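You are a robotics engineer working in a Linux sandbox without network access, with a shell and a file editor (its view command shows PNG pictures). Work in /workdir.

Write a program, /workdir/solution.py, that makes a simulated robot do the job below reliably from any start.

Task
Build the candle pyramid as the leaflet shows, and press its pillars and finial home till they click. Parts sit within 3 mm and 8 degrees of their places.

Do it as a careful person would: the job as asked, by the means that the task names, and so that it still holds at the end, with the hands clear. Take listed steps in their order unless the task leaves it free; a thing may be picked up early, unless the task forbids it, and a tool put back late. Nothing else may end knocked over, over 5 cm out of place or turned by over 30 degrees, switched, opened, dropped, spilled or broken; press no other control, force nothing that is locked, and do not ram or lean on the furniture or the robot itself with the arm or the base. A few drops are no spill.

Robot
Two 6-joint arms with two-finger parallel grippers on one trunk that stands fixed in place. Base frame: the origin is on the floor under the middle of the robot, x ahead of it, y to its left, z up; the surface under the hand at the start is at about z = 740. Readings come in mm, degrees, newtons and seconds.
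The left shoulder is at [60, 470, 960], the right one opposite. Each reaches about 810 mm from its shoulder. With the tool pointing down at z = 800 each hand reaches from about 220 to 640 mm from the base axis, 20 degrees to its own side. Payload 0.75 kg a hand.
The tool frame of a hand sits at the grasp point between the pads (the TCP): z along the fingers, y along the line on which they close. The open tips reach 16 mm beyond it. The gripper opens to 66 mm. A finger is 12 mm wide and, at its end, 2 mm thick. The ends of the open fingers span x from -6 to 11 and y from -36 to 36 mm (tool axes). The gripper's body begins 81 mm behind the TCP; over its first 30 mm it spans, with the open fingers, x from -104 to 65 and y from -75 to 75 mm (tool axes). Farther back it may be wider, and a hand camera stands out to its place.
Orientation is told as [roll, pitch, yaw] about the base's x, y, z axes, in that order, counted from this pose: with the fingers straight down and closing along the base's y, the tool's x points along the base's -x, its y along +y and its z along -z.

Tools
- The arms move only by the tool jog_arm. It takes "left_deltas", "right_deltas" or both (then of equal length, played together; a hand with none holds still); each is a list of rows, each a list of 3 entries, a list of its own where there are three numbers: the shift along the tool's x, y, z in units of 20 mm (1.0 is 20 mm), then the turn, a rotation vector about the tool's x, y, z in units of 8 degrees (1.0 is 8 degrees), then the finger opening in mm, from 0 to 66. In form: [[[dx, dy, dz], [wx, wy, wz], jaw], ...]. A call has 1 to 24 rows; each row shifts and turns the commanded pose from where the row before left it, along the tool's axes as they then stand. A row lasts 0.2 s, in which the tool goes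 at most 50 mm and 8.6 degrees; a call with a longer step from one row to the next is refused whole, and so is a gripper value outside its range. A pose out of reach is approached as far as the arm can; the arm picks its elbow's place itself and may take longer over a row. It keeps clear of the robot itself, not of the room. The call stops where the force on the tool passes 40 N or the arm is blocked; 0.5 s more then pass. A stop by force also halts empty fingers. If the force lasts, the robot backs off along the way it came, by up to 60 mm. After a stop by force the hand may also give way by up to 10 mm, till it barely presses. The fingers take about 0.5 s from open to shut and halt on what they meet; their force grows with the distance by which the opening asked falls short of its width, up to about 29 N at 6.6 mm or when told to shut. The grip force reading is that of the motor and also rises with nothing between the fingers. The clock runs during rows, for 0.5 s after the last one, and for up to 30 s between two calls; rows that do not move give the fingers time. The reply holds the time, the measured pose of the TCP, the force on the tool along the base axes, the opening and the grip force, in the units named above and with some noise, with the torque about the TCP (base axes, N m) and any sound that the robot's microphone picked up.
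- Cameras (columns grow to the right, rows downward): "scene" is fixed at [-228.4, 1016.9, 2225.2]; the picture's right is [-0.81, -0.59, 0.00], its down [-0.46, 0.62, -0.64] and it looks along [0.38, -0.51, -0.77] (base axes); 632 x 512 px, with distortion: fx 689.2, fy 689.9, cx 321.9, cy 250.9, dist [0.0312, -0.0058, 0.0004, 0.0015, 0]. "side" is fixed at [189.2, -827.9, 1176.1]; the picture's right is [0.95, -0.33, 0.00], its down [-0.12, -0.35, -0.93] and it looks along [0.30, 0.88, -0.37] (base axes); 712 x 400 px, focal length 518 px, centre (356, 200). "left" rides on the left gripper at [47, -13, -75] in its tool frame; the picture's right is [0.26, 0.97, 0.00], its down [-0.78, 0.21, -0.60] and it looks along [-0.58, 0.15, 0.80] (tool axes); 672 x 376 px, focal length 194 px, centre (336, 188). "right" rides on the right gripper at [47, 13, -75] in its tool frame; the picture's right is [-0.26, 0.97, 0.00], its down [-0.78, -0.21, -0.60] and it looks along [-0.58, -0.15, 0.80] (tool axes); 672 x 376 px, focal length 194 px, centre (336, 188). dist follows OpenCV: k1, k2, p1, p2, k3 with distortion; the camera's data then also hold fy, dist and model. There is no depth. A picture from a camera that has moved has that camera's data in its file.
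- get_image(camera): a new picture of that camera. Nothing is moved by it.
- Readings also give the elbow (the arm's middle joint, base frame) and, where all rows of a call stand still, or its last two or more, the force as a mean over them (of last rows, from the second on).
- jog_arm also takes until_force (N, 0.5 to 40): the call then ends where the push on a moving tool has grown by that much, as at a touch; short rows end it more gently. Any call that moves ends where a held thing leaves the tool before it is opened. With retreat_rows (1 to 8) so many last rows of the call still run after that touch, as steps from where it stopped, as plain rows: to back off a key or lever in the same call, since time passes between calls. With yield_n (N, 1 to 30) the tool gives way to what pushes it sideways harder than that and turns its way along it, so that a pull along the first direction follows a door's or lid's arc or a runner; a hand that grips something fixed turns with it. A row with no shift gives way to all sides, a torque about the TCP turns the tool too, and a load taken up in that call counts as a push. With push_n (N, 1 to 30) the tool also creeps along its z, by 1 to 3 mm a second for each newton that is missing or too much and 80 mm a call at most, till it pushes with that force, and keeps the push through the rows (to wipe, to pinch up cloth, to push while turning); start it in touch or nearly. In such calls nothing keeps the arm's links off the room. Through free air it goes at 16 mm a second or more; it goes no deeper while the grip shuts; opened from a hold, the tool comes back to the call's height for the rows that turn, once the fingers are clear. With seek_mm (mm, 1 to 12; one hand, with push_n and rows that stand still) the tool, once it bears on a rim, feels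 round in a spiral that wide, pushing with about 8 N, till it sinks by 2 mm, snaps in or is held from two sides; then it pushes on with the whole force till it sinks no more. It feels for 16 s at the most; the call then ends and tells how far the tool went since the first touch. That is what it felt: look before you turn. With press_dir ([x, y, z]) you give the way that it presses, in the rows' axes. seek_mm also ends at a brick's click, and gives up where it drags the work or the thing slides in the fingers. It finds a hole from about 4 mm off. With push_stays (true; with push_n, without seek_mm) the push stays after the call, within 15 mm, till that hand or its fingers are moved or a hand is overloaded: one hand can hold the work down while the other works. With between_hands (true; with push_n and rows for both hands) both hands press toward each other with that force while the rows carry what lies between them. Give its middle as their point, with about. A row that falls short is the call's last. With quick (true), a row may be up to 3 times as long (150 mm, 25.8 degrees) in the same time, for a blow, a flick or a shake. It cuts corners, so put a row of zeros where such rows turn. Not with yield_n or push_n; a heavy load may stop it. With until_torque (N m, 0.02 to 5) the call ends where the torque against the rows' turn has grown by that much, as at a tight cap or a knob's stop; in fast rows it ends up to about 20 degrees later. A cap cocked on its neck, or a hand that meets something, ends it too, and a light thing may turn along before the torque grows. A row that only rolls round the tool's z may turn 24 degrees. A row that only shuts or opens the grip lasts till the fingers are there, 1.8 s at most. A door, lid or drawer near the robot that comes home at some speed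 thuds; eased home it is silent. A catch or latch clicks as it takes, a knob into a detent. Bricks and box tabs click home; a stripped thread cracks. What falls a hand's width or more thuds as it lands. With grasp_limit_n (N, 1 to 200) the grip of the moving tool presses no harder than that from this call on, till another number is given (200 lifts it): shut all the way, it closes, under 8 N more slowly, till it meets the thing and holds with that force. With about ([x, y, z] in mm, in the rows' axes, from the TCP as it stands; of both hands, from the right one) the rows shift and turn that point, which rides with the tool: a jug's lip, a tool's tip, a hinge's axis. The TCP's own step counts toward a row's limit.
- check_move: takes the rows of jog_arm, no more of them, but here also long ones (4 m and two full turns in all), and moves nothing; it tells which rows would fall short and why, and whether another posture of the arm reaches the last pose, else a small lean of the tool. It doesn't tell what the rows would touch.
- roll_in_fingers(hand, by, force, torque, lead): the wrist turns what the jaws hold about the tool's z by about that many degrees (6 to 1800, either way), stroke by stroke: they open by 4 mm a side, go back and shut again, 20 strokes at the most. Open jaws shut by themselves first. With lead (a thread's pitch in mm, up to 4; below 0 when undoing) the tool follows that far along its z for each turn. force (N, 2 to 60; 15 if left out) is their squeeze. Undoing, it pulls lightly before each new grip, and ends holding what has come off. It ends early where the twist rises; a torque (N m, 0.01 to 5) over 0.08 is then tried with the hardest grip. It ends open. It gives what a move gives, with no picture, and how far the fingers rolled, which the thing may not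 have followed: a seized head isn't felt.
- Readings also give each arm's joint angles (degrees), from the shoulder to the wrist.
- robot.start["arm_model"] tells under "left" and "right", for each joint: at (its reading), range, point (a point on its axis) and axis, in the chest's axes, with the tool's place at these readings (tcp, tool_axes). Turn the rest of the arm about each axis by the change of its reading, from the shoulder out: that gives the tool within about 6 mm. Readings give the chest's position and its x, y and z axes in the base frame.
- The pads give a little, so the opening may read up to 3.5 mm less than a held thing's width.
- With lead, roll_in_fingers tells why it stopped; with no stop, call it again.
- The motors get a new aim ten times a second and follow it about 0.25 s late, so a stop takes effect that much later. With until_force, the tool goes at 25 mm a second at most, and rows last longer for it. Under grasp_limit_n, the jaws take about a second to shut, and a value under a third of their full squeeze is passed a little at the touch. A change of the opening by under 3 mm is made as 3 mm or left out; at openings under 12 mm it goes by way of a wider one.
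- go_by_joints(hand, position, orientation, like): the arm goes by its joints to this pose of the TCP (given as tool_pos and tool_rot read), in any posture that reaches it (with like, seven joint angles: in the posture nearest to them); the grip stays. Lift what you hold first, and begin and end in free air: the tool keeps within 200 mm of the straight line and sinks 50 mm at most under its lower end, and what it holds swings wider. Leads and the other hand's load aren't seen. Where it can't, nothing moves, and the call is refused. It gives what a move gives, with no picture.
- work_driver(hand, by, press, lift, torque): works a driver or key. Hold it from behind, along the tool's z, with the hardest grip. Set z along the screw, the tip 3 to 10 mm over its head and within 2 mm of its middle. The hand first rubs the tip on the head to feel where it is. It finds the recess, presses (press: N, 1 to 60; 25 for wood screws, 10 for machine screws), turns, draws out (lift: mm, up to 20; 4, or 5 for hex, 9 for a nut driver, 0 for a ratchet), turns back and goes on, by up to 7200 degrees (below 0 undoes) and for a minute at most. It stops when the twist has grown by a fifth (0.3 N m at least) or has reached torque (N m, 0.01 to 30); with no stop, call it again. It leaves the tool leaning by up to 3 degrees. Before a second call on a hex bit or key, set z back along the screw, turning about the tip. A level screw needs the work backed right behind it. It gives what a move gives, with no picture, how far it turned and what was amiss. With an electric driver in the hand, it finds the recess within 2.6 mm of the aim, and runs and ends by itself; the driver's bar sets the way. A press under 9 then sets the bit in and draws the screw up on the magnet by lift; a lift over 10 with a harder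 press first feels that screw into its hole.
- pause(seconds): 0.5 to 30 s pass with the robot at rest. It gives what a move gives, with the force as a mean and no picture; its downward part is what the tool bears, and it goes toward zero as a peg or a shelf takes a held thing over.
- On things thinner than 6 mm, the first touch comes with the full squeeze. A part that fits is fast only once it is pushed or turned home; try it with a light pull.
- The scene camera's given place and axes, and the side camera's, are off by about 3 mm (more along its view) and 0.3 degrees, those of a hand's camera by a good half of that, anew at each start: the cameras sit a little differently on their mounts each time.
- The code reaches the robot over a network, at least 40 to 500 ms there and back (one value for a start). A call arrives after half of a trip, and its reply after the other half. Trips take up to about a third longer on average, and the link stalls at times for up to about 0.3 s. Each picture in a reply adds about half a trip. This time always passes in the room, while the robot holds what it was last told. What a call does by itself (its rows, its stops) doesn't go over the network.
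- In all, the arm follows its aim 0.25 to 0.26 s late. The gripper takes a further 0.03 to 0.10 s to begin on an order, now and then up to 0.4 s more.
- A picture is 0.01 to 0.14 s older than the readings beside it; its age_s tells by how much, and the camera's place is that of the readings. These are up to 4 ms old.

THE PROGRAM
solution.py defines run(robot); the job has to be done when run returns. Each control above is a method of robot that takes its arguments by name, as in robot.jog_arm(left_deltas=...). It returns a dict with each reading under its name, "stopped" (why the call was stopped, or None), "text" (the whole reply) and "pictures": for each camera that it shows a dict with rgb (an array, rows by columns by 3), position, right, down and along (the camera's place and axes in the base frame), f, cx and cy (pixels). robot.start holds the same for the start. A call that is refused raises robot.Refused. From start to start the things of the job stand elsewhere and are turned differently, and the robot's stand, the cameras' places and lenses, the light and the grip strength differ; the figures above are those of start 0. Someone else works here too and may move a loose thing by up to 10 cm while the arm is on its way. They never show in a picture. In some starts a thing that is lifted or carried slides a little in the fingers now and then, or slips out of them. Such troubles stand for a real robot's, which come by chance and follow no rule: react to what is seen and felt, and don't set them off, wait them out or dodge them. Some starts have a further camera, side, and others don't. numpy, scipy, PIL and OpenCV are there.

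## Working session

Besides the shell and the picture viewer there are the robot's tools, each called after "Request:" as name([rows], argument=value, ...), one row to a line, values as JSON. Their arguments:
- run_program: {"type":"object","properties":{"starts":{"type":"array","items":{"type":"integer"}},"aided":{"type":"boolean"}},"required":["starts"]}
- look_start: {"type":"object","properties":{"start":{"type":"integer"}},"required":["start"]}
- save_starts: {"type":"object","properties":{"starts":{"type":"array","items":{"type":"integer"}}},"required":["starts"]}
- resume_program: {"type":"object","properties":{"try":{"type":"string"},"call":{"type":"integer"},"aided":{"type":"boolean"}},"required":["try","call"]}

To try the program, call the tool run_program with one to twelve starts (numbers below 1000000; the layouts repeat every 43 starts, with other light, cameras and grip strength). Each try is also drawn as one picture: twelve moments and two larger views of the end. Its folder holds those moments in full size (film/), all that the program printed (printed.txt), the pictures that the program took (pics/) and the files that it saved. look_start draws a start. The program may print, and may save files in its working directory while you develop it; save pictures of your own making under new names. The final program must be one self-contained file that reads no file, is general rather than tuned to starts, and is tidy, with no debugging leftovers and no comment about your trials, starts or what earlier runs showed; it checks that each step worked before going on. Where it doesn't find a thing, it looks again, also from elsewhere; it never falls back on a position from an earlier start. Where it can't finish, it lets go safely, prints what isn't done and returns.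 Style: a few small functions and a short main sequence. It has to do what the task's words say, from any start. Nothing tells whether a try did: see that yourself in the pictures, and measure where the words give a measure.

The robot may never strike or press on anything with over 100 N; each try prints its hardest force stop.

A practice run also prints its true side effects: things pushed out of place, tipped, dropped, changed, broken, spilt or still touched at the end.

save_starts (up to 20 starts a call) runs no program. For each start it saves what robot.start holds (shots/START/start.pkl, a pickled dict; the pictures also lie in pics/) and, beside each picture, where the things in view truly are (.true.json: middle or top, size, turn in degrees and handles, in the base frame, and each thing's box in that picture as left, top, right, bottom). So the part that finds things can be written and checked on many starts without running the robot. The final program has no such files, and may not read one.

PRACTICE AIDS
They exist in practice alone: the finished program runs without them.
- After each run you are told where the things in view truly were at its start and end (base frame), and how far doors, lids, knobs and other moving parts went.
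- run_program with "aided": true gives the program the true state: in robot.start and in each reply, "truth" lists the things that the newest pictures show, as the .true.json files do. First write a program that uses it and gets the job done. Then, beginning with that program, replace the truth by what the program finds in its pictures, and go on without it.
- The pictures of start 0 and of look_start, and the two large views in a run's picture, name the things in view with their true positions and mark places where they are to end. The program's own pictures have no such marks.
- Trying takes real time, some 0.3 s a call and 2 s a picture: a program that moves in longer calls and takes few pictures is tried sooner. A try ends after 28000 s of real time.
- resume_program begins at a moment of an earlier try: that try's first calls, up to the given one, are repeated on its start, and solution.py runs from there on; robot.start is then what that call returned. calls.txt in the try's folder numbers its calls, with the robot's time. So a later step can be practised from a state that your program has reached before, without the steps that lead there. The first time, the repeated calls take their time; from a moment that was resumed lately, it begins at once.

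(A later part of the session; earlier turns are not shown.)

```bash
cd /workdir; cat src/p4_view.py src/p5_arm.py
```

```text
# ---------------------------------------------------------------- pictures

SAMPLE_GAP = 2.5
LIT_TABLE = np.array([175, 185, 162])
SEARCH = np.arange(-8.0, 8.1, 0.5)


def colour_features(rgb):
    r, g, b = np.moveaxis(np.log(rgb + 10.0), -1, 0)
    return np.stack([(r + g + b) / 3, r - g, b - g], -1)


def colour_table():
    """For 64 levels of red, green and blue: how well each colour class explains them (0 to 1)."""
    features = colour_features(np.moveaxis(np.mgrid[2:256:4, 2:256:4, 2:256:4], 0, -1).reshape(-1, 3))
    fit = np.zeros((len(features), BLACK + 1), np.float32)
    for colour, mean, root in COLOURS:
        z = (features - mean) @ np.array(root)
        fit[:, colour] += abs(np.linalg.det(root)) * (1 + (z * z).sum(1) / 6) ** -4.5
    return (fit / (fit.max(1, keepdims=True) + 0.01)) ** 0.7


def table_gain(pictures):
    """The colour gain that gives the lit table its usual colour."""
    rgb = np.vstack([picture["rgb"][::4, ::4].reshape(-1, 3) for picture in pictures]).astype(float)
    level, red, blue = colour_features(rgb).T
    table = rgb[(level > 4.3) & (np.abs(red + 0.09) < 0.07) & (np.abs(blue + 0.13) < 0.1)]
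    low, high = np.percentile(table.sum(1), (50, 85))
    return LIT_TABLE / np.median(table[(table.sum(1) >= low) & (table.sum(1) <= high)], 0)


def camera_pose(picture):
    axes = np.array([picture[k] for k in ("right", "down", "along")]).T
    return pose(picture["position"], Rotation.from_matrix(axes).as_matrix())


class View:
    """One picture of a hand camera, and the camera's pose."""

    def __init__(self, picture, gain=1.0):
        self.rgb = picture["rgb"].astype(np.float32) * np.float32(gain)
        self.f, self.centre = picture["f"], np.array([picture["cx"], picture["cy"]]) - PIXEL_OFFSET
        self.size = np.array(self.rgb.shape[1::-1])
        self.T = camera_pose(picture)
        level = np.minimum(cv2.GaussianBlur(self.rgb, (0, 0), 0.6), 255).astype(np.int32) // 4
        self.code = (level[..., 0] * 64 + level[..., 1]) * 64 + level[..., 2]

    def pixels(self, points):
        """Pixels of points in the camera's frame."""
        return self.centre + self.f * points[..., :2] / np.maximum(points[..., 2:], 1.0)

    def project(self, points):
        return self.pixels(apply(inverse(self.T), points))

    def rays(self, uv):
        return np.c_[(uv - self.centre) / self.f, np.ones(len(uv))] @ self.T[:3, :3].T

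    def inside(self, uv, margin=2):
        return ((uv > margin) & (uv < self.size - 1 - margin)).all(-1)

    def agreement(self, uv, colour):
        """How well the pixels at uv show these colours (0 to 1)."""
        u, v = (np.clip(uv[..., k] + 0.5, 0, self.size[k] - 1).astype(int) for k in (0, 1))
        return COLOUR_FIT[self.code[v, u], colour]

    def cast(self, uv, bodies):
        """What the model shows at these pixels: depth, body index (-1: none), colour and normal."""
        rays = self.rays(uv)
        depth = np.where(rays[:, 2] < -0.01, (TABLE_Z - 0.3 - self.T[2, 3]) / np.minimum(rays[:, 2], -0.01), 1e5)
        owner, colour, normal = np.full(len(uv), -1), np.full(len(uv), TABLE), np.tile(UP, (len(uv), 1))
        for i, body in enumerate(bodies):
            corners = apply(inverse(self.T) @ body.T, body.shape.corners)
            box = self.pixels(corners)
            low, high = box.min(1), box.max(1)
            behind = corners[..., 2].min(1) < 1
            low[behind], high[behind] = -1e9, 1e9
            near = np.flatnonzero(((uv > low.min(0)) & (uv < high.max(0))).all(1))
            if not len(near):
                continue
            origin, local = apply(inverse(body.T), self.T[:3, 3]), rays[near] @ body.T[:3, :3]
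            u, v = uv[near].T
            within = (u > low[:, :1]) & (u < high[:, :1]) & (v > low[:, 1:]) & (v < high[:, 1:])
            for k in np.flatnonzero(within.any(1)):
                t, n = body.shape.cast(origin, local[within[k]], k)
                index = near[within[k]]
                closer = t < depth[index]
                index = index[closer]
                depth[index], owner[index], colour[index] = t[closer], i, body.shape.colours[k]
                normal[index] = n[closer] @ body.T[:3, :3].T
        return depth, owner, colour, normal

    def paint(self, bodies):
        """A quick picture of the colours that the model expects."""
        canvas = np.full(self.code.shape, TABLE, np.uint8)
        solids = [(colour, apply(body.T, rings.reshape(-1, 3))) for body in bodies for colour, rings in body.shape.solids]
        for colour, points in sorted(solids, key=lambda solid: solid[1][:, 2].max()):
            points = apply(inverse(self.T), points)
            if points[:, 2].max() > 5:
                hull = cv2.convexHull(np.clip(self.pixels(points) * 4, -1e5, 1e5).astype(np.int32))
                cv2.fillConvexPoly(canvas, hull, int(colour), shift=2)
        return canvas

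    def outline(self, body):
        """Evenly spaced points on a body's silhouette and creases, with their directions (camera frame)."""
        T = inverse(self.T) @ body.T
        a, b, first, second = np.moveaxis(body.shape.edges, 1, 0)
        eye = inverse(T)[:3, 3] - a
        front = np.c_[(eye * first).sum(1), (eye * second).sum(1)] > 0
        index = np.flatnonzero((front[:, 0] != front[:, 1]) | (front[:, 0] & body.shape.sharp))
        a, b = apply(T, a[index]), apply(T, b[index])
        pieces = np.ceil(np.linalg.norm(b - a, axis=1) / 10 + 1e-9).astype(int)
        edge = np.repeat(np.arange(len(index)), pieces)
        start = (np.arange(len(edge)) - (np.cumsum(pieces) - pieces)[edge]) / pieces[edge]
        p, q = (a[edge] + (b - a)[edge] * s[:, None] for s in (start, start + 1 / pieces[edge]))
        seen = (np.minimum(p[:, 2], q[:, 2]) > 15) & (self.inside(self.pixels(p)) | self.inside(self.pixels(q)))
        ends = np.r_[0, np.cumsum(np.linalg.norm(self.pixels(q) - self.pixels(p), axis=1) * seen)]
        at = np.arange(SAMPLE_GAP / 2, ends[-1], SAMPLE_GAP)
        piece = np.searchsorted(ends, at) - 1
        edge = edge[piece]
        along = start[piece] + (at - ends[piece]) / np.diff(ends)[piece] / pieces[edge]
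        return a[edge] + (b - a)[edge] * along[:, None], unit(b - a)[edge], np.c_[index[edge], along]


class Edges:
    """The edges of some bodies that the model expects to be visible in a view."""

    def __init__(self, view, bodies, wanted):
        outlines = [view.outline(bodies[i]) for i in wanted]
        self.body = np.repeat(wanted, [len(o[0]) for o in outlines])
        points, tangents, self.source = (np.concatenate(column) for column in zip(*outlines))
        self.uv, self.depth, self.points = view.pixels(points), points[:, 2], apply(view.T, points)
        self.across = unit((view.pixels(points + 0.1 * tangents) - self.uv)[:, ::-1] * [1, -1])
        self.keep(view.inside(self.uv, 4) & (view.cast(self.uv, bodies)[0] > self.depth - 0.4))
        sides = np.concatenate([self.uv - 0.9 * self.across, self.uv + 0.9 * self.across])
        _, owner, colour, normal = (x.reshape(2, len(self.uv), *x.shape[1:]) for x in view.cast(sides, bodies))
        self.colour, self.owner, self.lit = colour.T, owner.T, normal[1, :, 2] - normal[0, :, 2]
        crease = ((normal[0] * normal[1]).sum(1) < 0.6) & (colour[0] != BLACK)
        self.keep(((colour[0] != colour[1]) | crease) & (self.owner == self.body[:, None]).any(1))
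        finger = np.array([body.kind.endswith("finger") for body in bodies] + [False])
        self.keep(finger[self.body] | ~finger[self.owner].any(1))

    def keep(self, mask):
        self.__dict__ = {name: value[mask] for name, value in vars(self).items()}

    def evidence(self, view, scale=1.0):
        """For each edge and each offset across it: how much the picture looks like this edge there."""
        scale = np.reshape(scale, (-1, 1))
        across = (scale * self.across)[:, None]
        uv = (self.uv[:, None] + SEARCH[:, None] * across).astype(np.float32)
        along = (0.8 * across[..., ::-1] * [1, -1]).astype(np.float32)
        line = sum(cv2.remap(view.rgb, uv + k * along, None, cv2.INTER_CUBIC, borderMode=cv2.BORDER_REPLICATE)
                   for k in (-1, 0, 1)) / 3
        change = line[:, 3:] + line[:, 2:-1] - line[:, 1:-2] - line[:, :-3]
        slope = np.linalg.norm(change, axis=2) / 3
        left, peak, right = slope[:, :-2], slope[:, 1:-1], slope[:, 2:]
        is_peak = (peak >= left) & (peak > right)
        offset = SEARCH[2:-3] + 0.25 + 0.25 * (left - right) / np.minimum(left - 2 * peak + right, -1e-6) * is_peak
        contrast = peak / (line[:, 2:-3].mean(2) + 50)
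        strength = is_peak * contrast ** 2 / (contrast ** 2 + 0.1 ** 2)
        for side, sign in enumerate((-1, 1)):
            beside = self.uv[:, None] + (offset + 1.4 * sign)[..., None] * across
            strength *= 0.06 + view.agreement(beside, self.colour[:, side, None])
        same = self.colour[:, 0] == self.colour[:, 1]
        brighter = np.where(same, np.tanh(3 * self.lit), np.tanh(4 * np.diff(LIGHTNESS[self.colour])[:, 0]))
        agrees = brighter[:, None] * change[:, 1:-1].sum(2) / (3 ** 1.5 * peak + 1e-6)
        return offset * scale, strength * np.clip(0.8 + agrees, 0.05, 1) * np.where(same, 0.6, 1)[:, None]

    def pull(self, view):
        """Pixels by which each edge moves across itself per mm that its point moves in the base frame."""
        tilt = -(self.across * (self.uv - view.centre)).sum(1) / view.f
        return view.f / self.depth[:, None] * np.c_[self.across, tilt] @ view.T[:3, :3].T

    def jacobian(self, view, centre):
        """Pixels per mm and degree of a step of the edges' body about this centre."""
        pull = self.pull(view)
        return np.c_[pull, np.cross(self.points - centre, pull) * np.pi / 180]


def soft_match(offset, strength, expected, sigma):
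    """The likeliest miss of each edge from its expected offset, and the trust in it."""
    miss = offset - expected[:, None]
    weight = strength * np.exp(-0.5 * (miss / np.reshape(sigma, (-1, 1))) ** 2)
    total = weight.sum(1)
    return (weight * miss).sum(1) / (total + 1e-9), total / (total + 0.15)


# ---------------------------------------------------------------- arms

SHOULDERS = {"left": (60, 470, 960), "right": (60, -470, 960)}
JOINT_LOW = np.array([-120, -95, 8, -168, 16, -168])
JOINT_HIGH = np.array([120, 64, 168, 168, 120, 168])
JOINT_AXES = (2, 1, 1, 0, 1, 0)
UPPER_ARM, FOREARM, HAND = (60, 0, 300), 300, 199.7
STIFFNESS = np.array([43, 265, 227, 78, 37, 10.4])
ARM_MODEL_ERROR = (0.25, 0.25, 0.25, 0.07, 0.07, 0.07)


class Trouble(Exception):
    """A step that didn't work out."""


def joint_frames(q):
    """The frames of the six joints and of the tool, seen from the shoulder."""
    links = (turn("z", q[0]), turn("y", q[1]), shift(*UPPER_ARM) @ turn("y", q[2] - 90),
             shift(FOREARM) @ turn("x", q[3]), turn("y", q[4]), turn("x", q[5]), shift(HAND) @ turn("y", 90))
    return list(itertools.accumulate(links, np.matmul))


def joint_jacobian(q):
    """The tool's step (mm and degrees) per degree of each joint."""
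    *frames, tool = joint_frames(q)
    axes = np.array([F[:3, k] for F, k in zip(frames, JOINT_AXES)])
    levers = tool[:3, 3] - np.array(frames)[:, :3, 3]
    return np.c_[np.radians(np.cross(axes, levers)), axes].T


def joint_solution(T):
    """Joints for tool poses seen from the shoulder, with the wrist bent down (nan: out of reach)."""
    x, y, z = np.moveaxis(T[..., :3, 3] - HAND * T[..., :3, 2], -1, 0)
    upper, offset = math.hypot(*UPPER_ARM), math.atan2(UPPER_ARM[0], UPPER_ARM[2])
    waist, reach = np.arctan2(y, x), np.sqrt(x * x + y * y + z * z)
    with np.errstate(invalid="ignore"):
        lift = np.arccos((upper ** 2 + reach ** 2 - FOREARM ** 2) / (2 * upper * reach))
        elbow = np.arccos((reach ** 2 - upper ** 2 - FOREARM ** 2) / (2 * upper * FOREARM)) + offset
    shoulder = np.arctan2(np.hypot(x, y), z) - lift - offset
    slope = shoulder + elbow
    along = np.stack([np.cos(waist) * np.sin(slope), np.sin(waist) * np.sin(slope), np.cos(slope)], -1)
    across = np.stack([-np.sin(waist), np.cos(waist), 0 * waist], -1)
    M = np.stack([along, across, np.cross(along, across)], -2) @ T[..., :3, :3]
    wrist = [np.arctan2(M[..., 1, 2], -M[..., 2, 2]), np.arccos(np.clip(M[..., 0, 2], -1, 1)),
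             np.arctan2(M[..., 0, 1], -M[..., 0, 0])]
    return np.degrees(np.stack([waist, shoulder, elbow, *wrist], -1))


def friction_band(q):
    """Middle and half width of the band by which the motors' aim leads the joints (degrees)."""
    _, _, elbow, wrist, pitch, _, tool = joint_frames(q)
    levers = np.array([elbow[:3, 3], wrist[:3, 3] - elbow[:3, 3], 80 * tool[:3, 2]])
    loads = np.cross(UP, levers) / 100
    shoulder_load, elbow_load = np.array([[1, 0.8, 0.3], [0, 0.8, 0.3]]) @ loads @ elbow[:3, 1]
    middle = [0, -0.27 * shoulder_load, -0.15 * elbow_load, -0.6 * loads[2] @ wrist[:3, 0], 0, 0]
    return np.array(middle), np.array([0.11, 0.19 * max(shoulder_load, 1.5), 0.41, 0.08, 0.17, 0.04])


def rows_between(poses, openings):
    """The rows of jog_arm that lead through these tool poses."""
    steps = [step_between(np.eye(4), inverse(A) @ B) for A, B in zip(poses, poses[1:])]
    return [[(s[:3] / 20).tolist(), (s[3:] / 8).tolist(), float(w)] for s, w in zip(steps, openings)]


class Linkage(Node):
    """The six joints, whose unknowns are the offsets of their readings."""

    def __init__(self, parent):
        super().__init__(np.eye(4), parent)
        self.q, self.offsets = np.zeros(6), np.zeros(6)

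    def spread(self):
        return self.parent.spread() @ joint_jacobian(self.q + self.offsets)

    def correct(self, step):
        self.offsets = self.offsets + step
        self.local = joint_frames(self.q + self.offsets)[-1]


class Arm:
    """An arm with its gripper and camera. Joint values are readings; poses are estimates of the true ones."""

    def __init__(self, robot, side, belief):
        self.robot, self.side, self.belief = robot, side, belief
        self.stand = belief.reset(Node(shift(*SHOULDERS[side])), (5, 5, 5, 0.4, 0.4, 0.4))
        self.linkage = belief.reset(Linkage(self.stand), (0.7, 0.5, 0.5, 3, 3, 3))
        self.tool = belief.reset(Node(np.eye(4), self.linkage), ARM_MODEL_ERROR)
        self.mounts = [inverse(self.read_pose(robot.start)) @ camera_pose(robot.start["pictures"][side])]
        self.camera = belief.reset(Node(self.mounts[0], self.tool), (1.3, 1.3, 1.3, 0.2, 0.2, 0.2))
        self.fingers = [Body(kind, np.eye(4), self.tool) for kind in ("finger", "other finger")]
        self.read(robot.start)
        self.opening, self.gain, self.held, self.grip = 66.0, 1.0, None, None
        self.trim, self.clicks = np.zeros((2, 6)), 0
        self.aim, self.astray = self.q + friction_band(self.q)[0], False

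    @property
    def q(self):
        return self.linkage.q

    def read_pose(self, reply):
        spin = Rotation.from_euler("xyz", reply[self.side + "_tool_rot"], degrees=True).as_matrix()
        return pose(reply[self.side + "_tool_pos"], spin * [-1, 1, -1])

    def read(self, reply):
        self.width, self.force = reply[self.side + "_width"], np.array(reply[self.side + "_contact_force"])
        for finger, sign in zip(self.fingers, (1, -1)):
            finger.local = shift(0, sign * self.width / 2)
        self.reading = self.read_pose(reply)
        self.take_pose(self.reading)

    def take_pose(self, T):
        self.assume(joint_solution(inverse(shift(*SHOULDERS[self.side])) @ T))

    def assume(self, q):
        self.belief.fade(self.tool, math.exp(-(np.linalg.norm(q - self.q) + 1) / 25), ARM_MODEL_ERROR)
        self.linkage.q = q
        self.linkage.correct(np.zeros(6))

    def pose_at(self, q):
        return self.stand.T @ joint_frames(q + self.linkage.offsets)[-1] @ self.tool.local

    def joints_for(self, T):
        return joint_solution(inverse(self.stand.T) @ T @ inverse(self.tool.local)) - self.linkage.offsets

    def lead(self, q, heading):
        """By how much the aim has to lead joints that move in these directions (-1 to 1)."""
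        middle, half = friction_band(q)
        return middle + self.trim[0] + heading * (half + self.trim[1])

    def follow(self, path, speed=230.0, free=True):
        """Go through joint waypoints at about this speed (mm/s). Moves in free air improve the friction model."""
        aims, points = [self.aim], [self.q, *path]
            heading = np.clip((b - a) / 0.05, -1, 1)
            aims += [a + self.lead(a, heading), b + self.lead(b, heading)]
        self.jog(paced(aims, speed))
        error = points[-1] - self.q
        dev_follow(self, error, heading, free)  #dev
        if free and (self.astray or np.abs(error).max() > 1.5):
            self.aim, self.astray = self.aim - 0.7 * error, False
        elif free:
            self.trim += np.clip(error, -0.4, 0.4) * [0.2 + 0 * heading, 0.06 * heading]

    def slide(self, T, speed=120.0, free=True):
        """Move the tool along a straight line."""
        step = step_between(self.tool.T, T)
        shares = np.linspace(0, 1, 2 + int(np.linalg.norm(step[:3]) / 15))[1:]
        path = [self.joints_for(nudged(self.tool.T, share * step)) for share in shares]
        if not np.isfinite(path).all():
            raise Trouble("out of reach")
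        self.follow(path, speed, free)

    def push_down(self, forces, give):
        """Push straight down at the fingertips, ever harder, till there is a click or the tool sinks by too much."""
        start, clicks, drift = self.tool.T, self.clicks, np.zeros(6)
        for force in forces:
            sunk = start[2, 3] - self.tool.T[2, 3]
            if self.clicks > clicks or sunk > give:
                break
            q = self.joints_for(shift(0, 0, -sunk) @ start)
            drift += 0.6 * (q - self.q)
            levers = np.degrees(lever(12 * start[:3, 2]) @ joint_jacobian(q + self.linkage.offsets))[2] / 1000
            bend = np.degrees(-force * levers / STIFFNESS)
            aims = paced([self.aim, q + drift + bend + self.lead(q, np.tanh(3 * bend))], 70)
            self.jog(aims + aims[-1:] * 2)
            log("  push", force, "bend", bend, "force", self.force, "moved", step_between(start, self.tool.T), "dq", self.q - q, self.width)  #dev
        self.follow([self.q], 90, free=False)

    def jog(self, aims):
        """Send the motors through these aims, one row each."""
        for k in range(0, len(aims), 24):
            poses = [joint_frames(q)[-1] for q in [self.aim, *aims[k:k + 24]]]
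            reply = self.robot.jog_arm(**{self.side + "_deltas": rows_between(poses, [self.opening] * 24)})
            self.aim = aims[k:k + 24][-1]
            self.clicks += bool(re.search("heard:.*(snap|click)", reply["text"]))
            self.read(reply)
            if reply["stopped"] or "out of reach" in reply["text"]:
                middle, half = friction_band(self.q)
                self.aim, self.astray = self.q + np.clip(0, middle - half, middle + half), True
                raise Trouble(reply["stopped"] or "out of reach")

    def set_opening(self, opening):
        self.opening = opening
        self.jog([self.aim] * 2)

    def picture(self):
        picture = self.robot.get_image(camera=self.side)["pictures"][self.side]
        self.mounts.append(inverse(self.reading) @ camera_pose(picture))
        mount = nudged(self.mounts[0], np.mean([step_between(self.mounts[0], M) for M in self.mounts], 0))
        self.take_pose(camera_pose(picture) @ inverse(mount))
        return picture

    def view(self, picture, q):
        """The view of a picture that was taken at these joints."""
        view = View(picture, self.gain)
        view.arm, view.q = self, q
        return self.place(view)

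    def place(self, view):
        """Give a view the pose that is now believed for it, with the fingers and what they hold."""
        now = self.tool.T
        then = self.pose_at(view.q) @ inverse(now)
        view.T = then @ self.camera.T
        view.hand = [Body(body.kind, then @ body.T) for body in self.fingers + [self.held] if body]
        return view


def paced(points, speed, swing=7.8):
    """Joint values, one per row, along straight joint paths through the points, with a soft start and end."""
    dense = np.vstack([points[0]] + [np.linspace(a, b, 2 + int(np.abs(b - a).max() / 6))[1:]
                                     for a, b in zip(points, points[1:])])
    poses = [joint_frames(q)[-1] for q in dense]
    steps = np.array([step_between(A, B) for A, B in zip(poses, poses[1:])])
    effort = np.max([np.linalg.norm(steps[:, :3], axis=1) / (0.2 * speed), np.linalg.norm(steps[:, 3:], axis=1) / swing,
                     np.abs(np.diff(dense, axis=0)).max(1) / 12], 0)
    ends = np.r_[0, np.cumsum(effort + 1e-6)]
    count = math.ceil(ends[-1] + 1)
    shares = np.r_[0.5, np.ones(count - 2), 0.5]
    at = np.cumsum(shares) / shares.sum() * ends[-1]
    return list(np.array([np.interp(at, ends, column) for column in dense.T]).T)
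```

```bash
cd /workdir; cat src/p6_fit.py src/p7_plan.py
```

```text
# ---------------------------------------------------------------- fitting the model to pictures

def normal_equations(J, miss, trust, sigma, body, depth):
    """Information on a body's step from its edges, capped by what its shape's errors allow."""
    weight = trust / np.maximum(sigma, 0.9) ** 2
    H, g = (J.T * weight) @ J, (J.T * weight) @ miss
    error = 0.08 + 0.0006 * depth + 0.001 * body.shape.radius
    cap = np.linalg.inv(np.eye(6) + H * np.repeat([error, math.degrees(error / body.shape.radius)], 3) ** 2)
    return cap @ H, cap @ g


def usable_edges(view, bodies, wanted):
    """The wanted bodies' edges; of the fingers only the ends, whose shape is known well."""
    edges = Edges(view, bodies, [bodies.index(body) for body in wanted])
    for body in wanted:
        if body.kind.endswith("finger"):
            edges.keep((edges.body != bodies.index(body)) | (apply(inverse(body.T), edges.points)[:, 2] > -22))
    return edges


def refine(belief, view, camera, bodies, wanted):
    """Correct all estimated poses till the wanted bodies' edges match the view."""
    total, H = np.zeros(len(belief.P)), 0 * belief.P
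    for shrink in (1.0, 0.45, 0.2, 0.09, 0.04):
        view.T = camera.T
        edges = usable_edges(view, bodies, wanted)
        sigma, groups = np.zeros(len(edges.uv)), []
        for i in np.unique(edges.body):
            body, rows = bodies[i], edges.body == i
            G = belief.sensitivity(body, body.middle) - belief.sensitivity(camera, body.middle)
            J = edges.jacobian(view, body.middle)[rows]
            sigma[rows] = np.clip(1.3 * shrink * np.sqrt((J @ (G @ belief.P @ G.T) * J).sum(1).mean()), 0.8, 16)
            groups.append((body, rows, G, J, edges.depth[rows].mean()))
        if not groups:
            return
        offset, strength = edges.evidence(view, np.maximum(sigma / 3, 1))
        step = np.zeros(len(total))
        for narrow in (1.0, 0.8, 0.65, 0.5):
            H, g = 0 * belief.P, 0 * total
            for body, rows, G, J, depth in groups:
                width = np.maximum(narrow * sigma[rows], 0.7)
                miss, trust = soft_match(offset[rows], strength[rows], J @ (G @ step), width)
                A, b = normal_equations(J, miss, trust, width, body, depth)
                H, g = H + G.T @ A @ G, g + G.T @ b
            step += np.linalg.solve(np.eye(len(g)) + belief.P @ H, belief.P @ g - total - step)
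        belief.correct(step)
        total += step
        if sigma.max() < 1.2 and shrink < 1:
            break
    P = np.linalg.solve(np.eye(len(H)) + belief.P @ H, belief.P)
    belief.P, view.T = (P + P.T) / 2, camera.T


def matches(view, bodies, wanted):
    """For each wanted body: how many edge points should be visible, and the share that the view bears out."""
    edges = usable_edges(view, bodies, wanted)
    if not len(edges.uv):
        return {body: (0, 0.0) for body in wanted}
    trust = soft_match(*edges.evidence(view), np.zeros(len(edges.uv)), 0.8)[1]
    rows = {body: edges.body == bodies.index(body) for body in wanted}
    return {body: (own.sum(), trust[own].sum() / max(own.sum(), 1)) for body, own in rows.items()}


def fit_alone(body, views, others, sigmas=(3.0, 1.6, 0.9)):
    """Fit one body to several views whose poses are taken as true; returns the share of edges borne out."""
    prior = np.diag(1 / np.array([3, 3, 1.5, 5, 5, 7]) ** 2)
    for sigma in sigmas:
        edges = [(Edges(view, [body] + others + view.hand, [0]), view) for view in views]
        parts = [(*e.evidence(view), e.jacobian(view, body.middle)) for e, view in edges if len(e.uv)]
        if not parts:
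            return 0.0
        offset, strength, J = (np.concatenate(column) for column in zip(*parts))
        step = np.zeros(6)
        for width in np.geomspace(sigma, max(sigma / 2, 0.7), 5):
            miss, trust = soft_match(offset, strength, J @ step, width)
            step += np.linalg.solve((J.T * trust) @ J + prior, (J.T * trust) @ miss - prior @ step)
        body.local = nudged(body.local @ shift(*body.shape.middle), step) @ shift(*-body.shape.middle)
    return trust.sum() / (len(trust) + 10)


# ---------------------------------------------------------------- searching the table

SUPPORTS = {"left board": 8.0, "right board": 8.0, "base": DISC}
CELL, LEVEL = 4.0, 7.0
SEARCH_AREA = (200, 740, -660, 640)
RESTS = {
    "base": [UP], "left board": [UP], "right board": [UP], "leaflet": [UP],
    "turntable": [UP, (0.38, 0, 0.92)], "hub": [UP, (0.25, 0, 0.97)], "yoke": [UP],
    "fir": [UP, (1, 0, -0.14)], "toadstool": [UP, (1, 0, 0.21)], "snowman": [UP, (1, 0, -0.1)],
    "finial": [UP, (1, 0, 0)], "candle": [UP, (1, 0, 0)], "pillar": [(1, 0, 0)], "spindle": [(1, 0, 0.09)],
    "vane": [(0.16, 0.99, 0), (0, 0.83, -0.55), (0.16, -0.99, 0.02), (0, -0.83, 0.55)],
}
PERIODS = {"base": 180, "turntable": 120, "hub": 60}
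TWINS = {"vane": shift(0, 0, 19) @ turn("x", 180), "finial": shift(0, 0, 44) @ turn("x", 180),
         "candle": shift(0, 0, 67) @ turn("x", 180), "pillar": shift(0, 0, 127) @ turn("x", 180)}
GOOD_FIT = 0.45
SQUARED = ("left board", "right board", "leaflet")


def floor_heights(bodies, xy):
    """The height of the table, a board or the base's disc at these places."""
    heights = np.full(len(xy), TABLE_Z)
    for body in bodies:
        if body.kind in SUPPORTS:
            T, (normals, offsets) = body.T, body.shape.planes[0]
            over = ((xy - T[:2, 3]) @ T[:2, :2] @ normals[2:, :2].T < offsets[2:]).all(1)
            heights[over] = TABLE_Z + SUPPORTS[body.kind]
    return heights


def resting_poses(kind, step=10):
    """The poses in which a thing may rest on the plane z = 0, with its middle over the origin."""
    shape, poses = SHAPES[kind], []
    for up in RESTS[kind]:
        T = pose(np.zeros(3), Rotation.align_vectors([UP], [up])[0].as_matrix())
        T = shift(*-apply(T, shape.middle)[:2], -apply(T, shape.vertices)[:, 2].min()) @ T
        upright = np.array_equal(up, UP)
        yaws = range(-15, 16, 3) if kind in SQUARED else [0] if upright and kind != "yoke" else range(0, 360, step)
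        poses += [turn("z", yaw) @ T for yaw in yaws]
    return poses


class Sweep:
    """For a grid of points over the table: how clearly the views show each colour there, unexplained."""

    def __init__(self, views, bodies, area=SEARCH_AREA, levels=9):
        self.xy = np.moveaxis(np.mgrid[area[0]:area[1]:CELL, area[2]:area[3]:CELL], 0, -1)
        self.size = self.xy.shape[:2]
        self.allowed = np.ones(self.size, bool)
        self.floor = floor_heights(bodies, self.xy.reshape(-1, 2))
        ground = np.c_[self.xy.reshape(-1, 2), self.floor].astype(np.float32)
        self.news, weights = np.zeros((levels, len(ground), BLACK + 1), np.float32), np.full((levels, len(ground)), 0.3)
        for view in views:
            fit, painted = COLOUR_FIT[view.code.ravel()], view.paint(bodies).reshape(-1, 1)
            expected = np.take_along_axis(fit, painted, 1)
            news, free = fit - expected, (view.paint(view.hand).ravel() == TABLE) & (painted[:, 0] <= WOOD)
            news[:, TABLE] = expected[:, 0]
            for level in range(levels):
                points = apply(inverse(view.T), ground + UP * LEVEL * (level + 0.5))
                uv = view.pixels(points)
                seen = np.flatnonzero(view.inside(uv) & (points[:, 2] > 20))
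                pixel = np.round(uv[seen]).astype(int) @ [1, view.size[0]]
                weight = free[pixel] * np.minimum(300 ** 2 / (points[seen] ** 2).sum(1), 1.5)
                self.news[level, seen] += news[pixel] * weight[:, None].astype(np.float32)
                weights[level, seen] += weight
        self.news /= weights[..., None]

    def erase(self, body):
        """Take the evidence around a body as explained."""
        cells = np.round((apply(body.T, body.shape.skin(CELL)[0])[:, :2] - self.xy[0, 0]) / CELL).astype(int)
        taken = np.zeros(self.size, np.uint8)
        taken[tuple(np.clip(cells, 0, np.array(self.size) - 1).T)] = 1
        self.news[:, cv2.dilate(taken, np.ones((3, 3))).ravel() > 0, TABLE + 1:] = 0

    def locate(self, kind, views, others):
        """The thing of this kind that the views bear out, or None."""
        tried = []
        for count in (4, 12):
            guesses = self.guesses(kind, count)[len(tried):]
            tried += guesses
            body, score = best_fit(kind, guesses, views, others)
            if score > 0.3 and kind in TWINS:
                twin = best_fit(kind, [body.T @ TWINS[kind]], views, others)
                body, score = max((body, score), twin, key=lambda fit: fit[1])
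            if score > (0.3 if kind == "base" else GOOD_FIT):
                self.erase(body)
                return body
        return None

    def table_outline(self):
        """The convex outline of the area in which the views show the table and the known bodies."""
        known = cv2.blur(self.news[0, :, TABLE].reshape(self.size), (5, 5)) > 0.55
        _, labels, stats, _ = cv2.connectedComponentsWithStats(known.astype(np.uint8))
        return cv2.convexHull(self.xy[labels == 1 + stats[1:, cv2.CC_STAT_AREA].argmax()].astype(np.float32))[:, 0]

    def guesses(self, kind, count):
        """The best few resting poses of a thing, with its middle over an allowed cell."""
        shape = SHAPES[kind]
        points, colours = shape.skin(shape.radius / 9)
        used, colours = np.unique(colours, return_inverse=True)
        news = self.news[..., used].reshape(len(self.news), *self.size, -1)
        width = int(min(np.median(np.ptp(shape.vertices, axis=0)), 60) / CELL) | 1
        around = np.array([cv2.blur(np.maximum(level, 0), (2 * width + 1,) * 2) for level in news])
        news = (news - 0.6 * around.reshape(news.shape)).reshape(len(news), -1, len(used))
        main = news[..., np.bincount(colours).argmax()].max(0).reshape(self.size)
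        cells = np.argsort(-cv2.blur(main, (int(shape.radius / CELL) | 1,) * 2).ravel() - 10 * self.allowed.ravel())[:1500]
        found = []
        for T in resting_poses(kind):
            at = apply(T, points)
            pick = np.flatnonzero(at[:, 2] < LEVEL * len(news))
            pick = pick[::len(pick) // 90 + 1]
            spots = np.stack(np.divmod(cells, self.size[1]), -1)[:, None] + np.round(at[pick, :2] / CELL).astype(int)
            index = np.clip(spots, 0, np.array(self.size) - 1) @ [self.size[1], 1]
            score = news[(at[pick, 2] / LEVEL).astype(int), index, colours[pick]].mean(1)
            found += [(score[k], cells[k], T) for k in np.argsort(-score)[:count * 4]]
        best = []
        for _, cell, T in sorted(found, key=lambda guess: -guess[0])[:300]:
            T = shift(*self.xy.reshape(-1, 2)[cell], self.floor[cell]) @ T
            if len(best) < count and not any(alike(kind, T, other) for other in best):
                best.append(T)
        return best


def depth_inside(outline, xy):
    """How far points lie inside a convex outline."""
    inward = unit(np.roll(outline, -1, 0) - outline)[:, ::-1] * [-1, 1]
    return (xy @ inward.T - (inward * outline).sum(1)).min(-1)


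def alike(kind, A, B):
    """Whether two poses of a thing are so close that a fit would bring them together."""
    shape = SHAPES[kind]
    apart = np.linalg.norm(apply(A, shape.middle) - apply(B, shape.middle))
    axes = (0, 2) if kind == "vane" else (2,)
    return apart < 8 + shape.radius / 4 and all(angle_between(A[:3, k], B[:3, k]) < 28 for k in axes)


def best_views(views, point, count):
    """The views that show a point best."""
    def worth(view):
        around = view.project(point + 12 * np.vstack([np.eye(3), -np.eye(3)]))
        free = view.inside(around, 4) & (view.cast(around, view.hand)[1] < 0)
        return free.mean() / np.linalg.norm(point - view.T[:3, 3]) * (apply(inverse(view.T), point)[2] > 0)
    ranked = sorted(((worth(view), k) for k, view in enumerate(views)), reverse=True)
    return [views[k] for value, k in ranked[:count] if value > 0.3 * ranked[0][0]]


def colour_share(body, views, others):
    """The share of a body's visible surface that has its colour, where the other bodies don't account for that."""
    points = apply(body.T, body.shape.skin(body.shape.radius / 10)[0])
    total, count = 0.0, 5
    for view in views:
        uv = view.project(points)
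        uv = uv[view.inside(uv)]
        _, owner, colour, _ = view.cast(uv, [body] + others + view.hand)
        uv, colour = uv[owner == 0], colour[owner == 0]
        total += (view.agreement(uv, colour) - 0.7 * view.agreement(uv, view.cast(uv, others)[2])).sum()
        count += len(uv)
    return total / count


def best_yaw(body, views, riders=()):
    """The turn about its own axis at which a body's cups, sockets or slots, and what rides on it, show best."""
    points, colours = body.shape.skin(2.5)
    detail = colours != np.bincount(colours).argmax()
    points = np.vstack([points[detail]] + [apply(rider.local, rider.shape.skin(4)[0]) for rider in riders])
    colours = np.concatenate([colours[detail]] + [rider.shape.skin(4)[1] for rider in riders])

    def shown(yaw):
        return sum(view.agreement(view.project(apply(body.T @ turn("z", yaw), points)), colours).sum() for view in views)
    period = 360 if riders else PERIODS[body.kind]
    return max(range(-period // 2, period // 2, 3), key=shown)


def best_fit(kind, guesses, views, others):
    """Fit each guessed pose to the views; returns the best body and its score."""
    best = (None, -1.0)
    for T in guesses:
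        body = Body(kind, T)
        chosen = best_views(views, body.middle, 4)
        score = fit_alone(body, chosen, others)
        if kind in PERIODS:
            body.local = body.local @ turn("z", best_yaw(body, chosen))
            score = fit_alone(body, chosen, others)
        score = math.sqrt(score * max(colour_share(body, chosen, others), 0))
        best = max(best, (body, score), key=lambda fit: fit[1])
    return best


# ---------------------------------------------------------------- planning grasps and paths

PLATFORM_EDGE, PLATFORM_TOP = 180.0, 840.0
FULL_TURN = range(0, 360, 15)
CLEAR_ENOUGH = 12.0


@functools.cache
def hand_shape(opening):
    return Shape(SOLIDS["palm"] + copies(SOLIDS["finger"], [shift(0, opening / 2)])
                 + copies(SOLIDS["other finger"], [shift(0, -opening / 2)]))


def coarse_skin(shape):
    return shape.skin(2.5 + 2.5 * (shape.radius // 100))[0]


class Obstacles:
    """The table, the robot's platform and the surfaces of some bodies."""

    def __init__(self, bodies):
        skins = [apply(body.T, coarse_skin(body.shape)) for body in bodies]
        self.points = np.vstack([np.zeros((0, 3)), *skins]).T.astype(np.float32, order="C")
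        self.supports = [Body(body.kind, body.T) for body in bodies if body.kind in SUPPORTS]

    def distance(self, shape, T):
        """How far a shape at this pose is from the bodies, up to a limit."""
        local = (T[:3, :3].T.astype(np.float32) @ self.points).T - (T[:3, 3] @ T[:3, :3]).astype(np.float32)
        return shape.gaps(local, 22).min(initial=22)

    def clearance(self, shape, T):
        """How far a shape at this pose is from everything, up to a limit."""
        corners = apply(T, shape.vertices)
        floor = (corners[:, 2] - floor_heights(self.supports, corners[:, :2])).min()
        platform = np.maximum(corners[:, 0] - PLATFORM_EDGE, corners[:, 2] - PLATFORM_TOP).min()
        return min(self.distance(shape, T), floor, platform - 10)


def strain(q):
    """The cost of postures: it grows toward the ends of the joints' ranges and is infinite beyond them."""
    room = np.minimum(q - JOINT_LOW, JOINT_HIGH - q)
    upper, fore = np.radians(q[..., 1]), np.radians(q[..., 1] + q[..., 2])
    reach = UPPER_ARM[0] * np.cos(upper) + UPPER_ARM[2] * np.sin(upper) + FOREARM * np.sin(fore)
    cost = (np.maximum(1 - room / [10, 10, 30, 40, 22, 40], 0) ** 2).sum(-1) * 2 + np.maximum(220 - reach, 0) / 20
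    cost += (q[..., 3] / 150) ** 2 + (q[..., 5] / 200) ** 2
    return np.where((room > 0).all(-1) & (reach > 150), cost, np.inf)


def tightness(clearance):
    """The cost of passing things this closely."""
    return np.inf if clearance < 0.8 else 6 / clearance - 0.5 if clearance < CLEAR_ENOUGH else 0.0


def cheapest(costs, extra, tries):
    """A low cost and its index. The slow extra cost is worked out for the likeliest options only."""
    best = (np.inf, None)
    for tried, k in enumerate(np.argsort(costs)):
        if not costs[k] < best[0] - 0.2 or (tried >= tries and best[1] is not None):
            break
        best = min(best, (costs[k] + extra(k), k), key=lambda option: option[0])
    return best


class Grip:
    """A way to hold a part: the tool's pose in the part's frame, the width there and a cost."""

    def __init__(self, place, lean, width, cost=0.0, depth=7.0):
        self.pads = shift(3.5, 0, depth)
        self.T = place @ turn("y", 180 - lean) @ inverse(self.pads)
        self.width, self.cost = width, cost
        self.opening = min(round(width + 14), 66)

    def at(self, T):
        """The same grip with the tool at another pose."""
        grip = copy.copy(self)
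        grip.T = T
        return grip


def round_grips(*holds):
    """Grips from all leans at (height, width, cost) on a round part; the camera should see its foot."""
    return [Grip(shift(0, 0, z), lean, width, cost + abs(lean - 28) / 40, depth)
            for z, width, cost in holds for depth in (7, 12) for lean in range(-64, 69, 4)]


ROOT_GRIPS = [Grip(shift(x, 0, 11) @ turn("z", flip), lean, 5, abs(abs(lean) - 15) / 40 + abs(x - 8) / 10, 8)
              for x in (8, 16) for flip in (0, 180) for lean in range(-48, 49, 6)]
EDGE_GRIPS = [Grip(shift(17, side * y, 9.2) @ turn("x", -90 * side) @ turn("z", flip), lean, 18.3, 2 + y / 3, 14)
              for side in (1, -1) for flip in (0, 180) for y in (0, 1.5) for lean in range(-54, 55, 6)]
GRIPS = {
    "base": [Grip(shift(0, 0, 26) @ turn("z", yaw), lean, 21.4, abs(lean - 20) / 40, 11)
             for yaw in range(0, 180, 12) for lean in range(10, 46, 5)],
    "turntable": round_grips((35, 15.2, 0)),
    "fir": round_grips((34, 18.2, 0), (21, 22, 0.5)),
    "toadstool": round_grips((34, 24, 0.3), (22, 16, 0)),
    "snowman": round_grips((20, 22, 0.2), (36, 16.5, 0.2)),
    "candle": round_grips((52, 13.8, 0), (40, 13.8, 0.3)),
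    "pillar": round_grips((103, 15.2, 0)),
    "spindle": round_grips((130, 7.4, 0.3), (114, 14.4, 0)),
    "yoke": [Grip(shift(x, 0, 5.5), lean, 16, abs(lean - 20) / 40, 10) for x in (-22, 22) for lean in range(-44, 45, 4)],
    "hub": round_grips((11, 54.2, 0)),
    "vane": ROOT_GRIPS + EDGE_GRIPS,
    "finial": round_grips((32.5, 14.8, 0), (19, 10.2, 0.3)),
}
PRESS_GRIPS = {
    "pillar": [Grip(shift(0, 0, 116 + abs(lean) / 12), lean, 7.8, abs(lean - 15) / 20, 15.5) for lean in range(-40, 41, 5)],
    "finial": [Grip(shift(0, 0, 38.5), lean, 10.5, abs(lean - 10) / 20, 15) for lean in range(-30, 31, 5)],
}
TURNS = {"vane": [0], "yoke": [0, 180], "base": [0, 180]}
SYMMETRY = {kind: np.array([turn("z", yaw) for yaw in TURNS.get(kind, FULL_TURN)]) for kind in GRIPS}
ENTRY = {"base": 0, "turntable": 13, "fir": 9, "toadstool": 9, "snowman": 9, "candle": 14, "pillar": 13, "yoke": 11.5,
         "spindle": 102, "hub": 16, "vane": 14, "finial": 9}
BACK_OFF, LIFT, HOVER = 35.0, 32.0, 20.0


def exits(T, lift=LIFT):
    """Where the tool stands before it closes in on a pose, and after it has lifted a part from there."""
    return T @ shift(0, 0, -BACK_OFF), shift(0, 0, lift) @ T


class Visits:
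    """The cost for an arm of holding a part by a grip, for several poses of the part."""

    def __init__(self, arm, grip, part, poses, lift):
        self.grip, self.part, self.poses = grip, part, poses
        tools = poses @ grip.T
        self.strains = strain(arm.joints_for(np.array([tools, *exits(tools, lift)]))).max(0)

    def tightness(self, k, obstacles):
        """The cost of reaching the part in between other things, and of lifting it out."""
        T = self.poses[k] @ self.grip.T
        before, above = exits(T)
        opened, shut = hand_shape(self.grip.opening), hand_shape(round(self.grip.width))
        least = opened.gaps(apply(inverse(self.grip.T), coarse_skin(self.part.shape))).min() + 4
        for shape, stop in ((opened, T), (opened, T @ shift(0, 0, -BACK_OFF / 2)), (opened, before), (shut, above)):
            if least > 0.8:
                least = min(least, obstacles.clearance(shape, stop))
        return tightness(least)

    def best(self, obstacles):
        """The lowest cost, and the part's pose for it."""
        cost, k = cheapest(self.strains, lambda k: self.tightness(k, obstacles), 6)
        return cost, None if k is None else self.poses[k]


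def equal_poses(part, poses):
    """All poses in which a part would look the same as in these."""
    return np.concatenate([T @ SYMMETRY[part.kind] for T in poses])


Plan = collections.namedtuple("Plan", "cost arm grip", defaults=(np.inf, None, None))


def plan_transfer(arms, part, seats, obstacles, grips=None):
    """The best arm and grip for taking a part to one of some seats."""
    starts, ends, lift = equal_poses(part, [part.T]), equal_poses(part, seats), ENTRY[part.kind] + HOVER
    options = [(arm, grip, Visits(arm, grip, part, starts, LIFT), Visits(arm, grip, part, ends, lift))
               for arm, grip in itertools.product(arms, grips or GRIPS[part.kind])]
    least = [grip.cost + picks.strains.min() + places.strains.min() for _, grip, picks, places in options]
    taken = {}

    def extra(k):
        _, grip, picks, places = options[k]
        cost, taken[k] = picks.best(obstacles)
        return grip.cost + cost + places.best(obstacles)[0] - least[k] if np.isfinite(cost) else cost
    cost, k = cheapest(least, extra, 24)
    if k is None:
        return Plan()
    arm, grip = options[k][:2]
    return Plan(cost, arm, grip.at(inverse(part.T) @ taken[k] @ grip.T))


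def raised(arm, q, height):
    """Joints for the tool's pose at q raised by this much, drawn toward the shoulder where it has to be."""
    T = shift(0, 0, height) @ arm.pose_at(q)
    inward = unit((arm.stand.T[:3, 3] - T[:3, 3]) * [1, 1, 0])
    options = [arm.joints_for(shift(*inward * way) @ T) for way in (0, 20, 40, 70, 100, -30)]
    return next((joints for joints in options if np.isfinite(strain(joints))), None)


def hand_clearance(arm, T, obstacles):
    """How far a hand and its load would be from things, with the tool at this pose."""
    gap = obstacles.clearance(hand_shape(round(arm.width if arm.held else arm.opening)), T)
    return min(gap, obstacles.clearance(arm.held.shape, T @ arm.held.local)) if arm.held else gap


def path_slack(arm, points, obstacles):
    """By how much a joint path is clearer of things than it should be: 20 mm, less near its ends."""
    poses = [arm.pose_at(q) for q in [points[0], *paced(points, 70, 4)]]
    ends = [(T[:3, 3], hand_clearance(arm, T, obstacles) - 2) for T in (poses[0], poses[-1])]
    slack = np.inf
    for k in sorted(range(len(poses)), key=lambda k: k % 4):
        needed = min(20, *(gap + 0.2 * np.linalg.norm(poses[k][:3, 3] - end) for end, gap in ends))
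        slack = min(slack, hand_clearance(arm, poses[k], obstacles) - needed)
        if slack < -12:
            break
    return slack


def plan_path(arm, goal, obstacles):
    """Joint waypoints to a goal that keep the hand and its load clear of things, or None."""
    heights = (0, 30, 70, 120, 180)
    starts, goals = ([raised(arm, q, height) if height else q for height in heights] for q in (arm.q, goal))
    best = (-6.0, None)
    for i, j in sorted(itertools.product(range(len(heights)), repeat=2), key=sum):
        if starts[i] is not None and goals[j] is not None:
            path = [starts[i]][:i] + [goals[j]][:j] + [goal]
            best = max(best, (path_slack(arm, [arm.q, *path], obstacles), path), key=lambda option: option[0])
            if best[0] >= 0:
                break
    return best[1]
```

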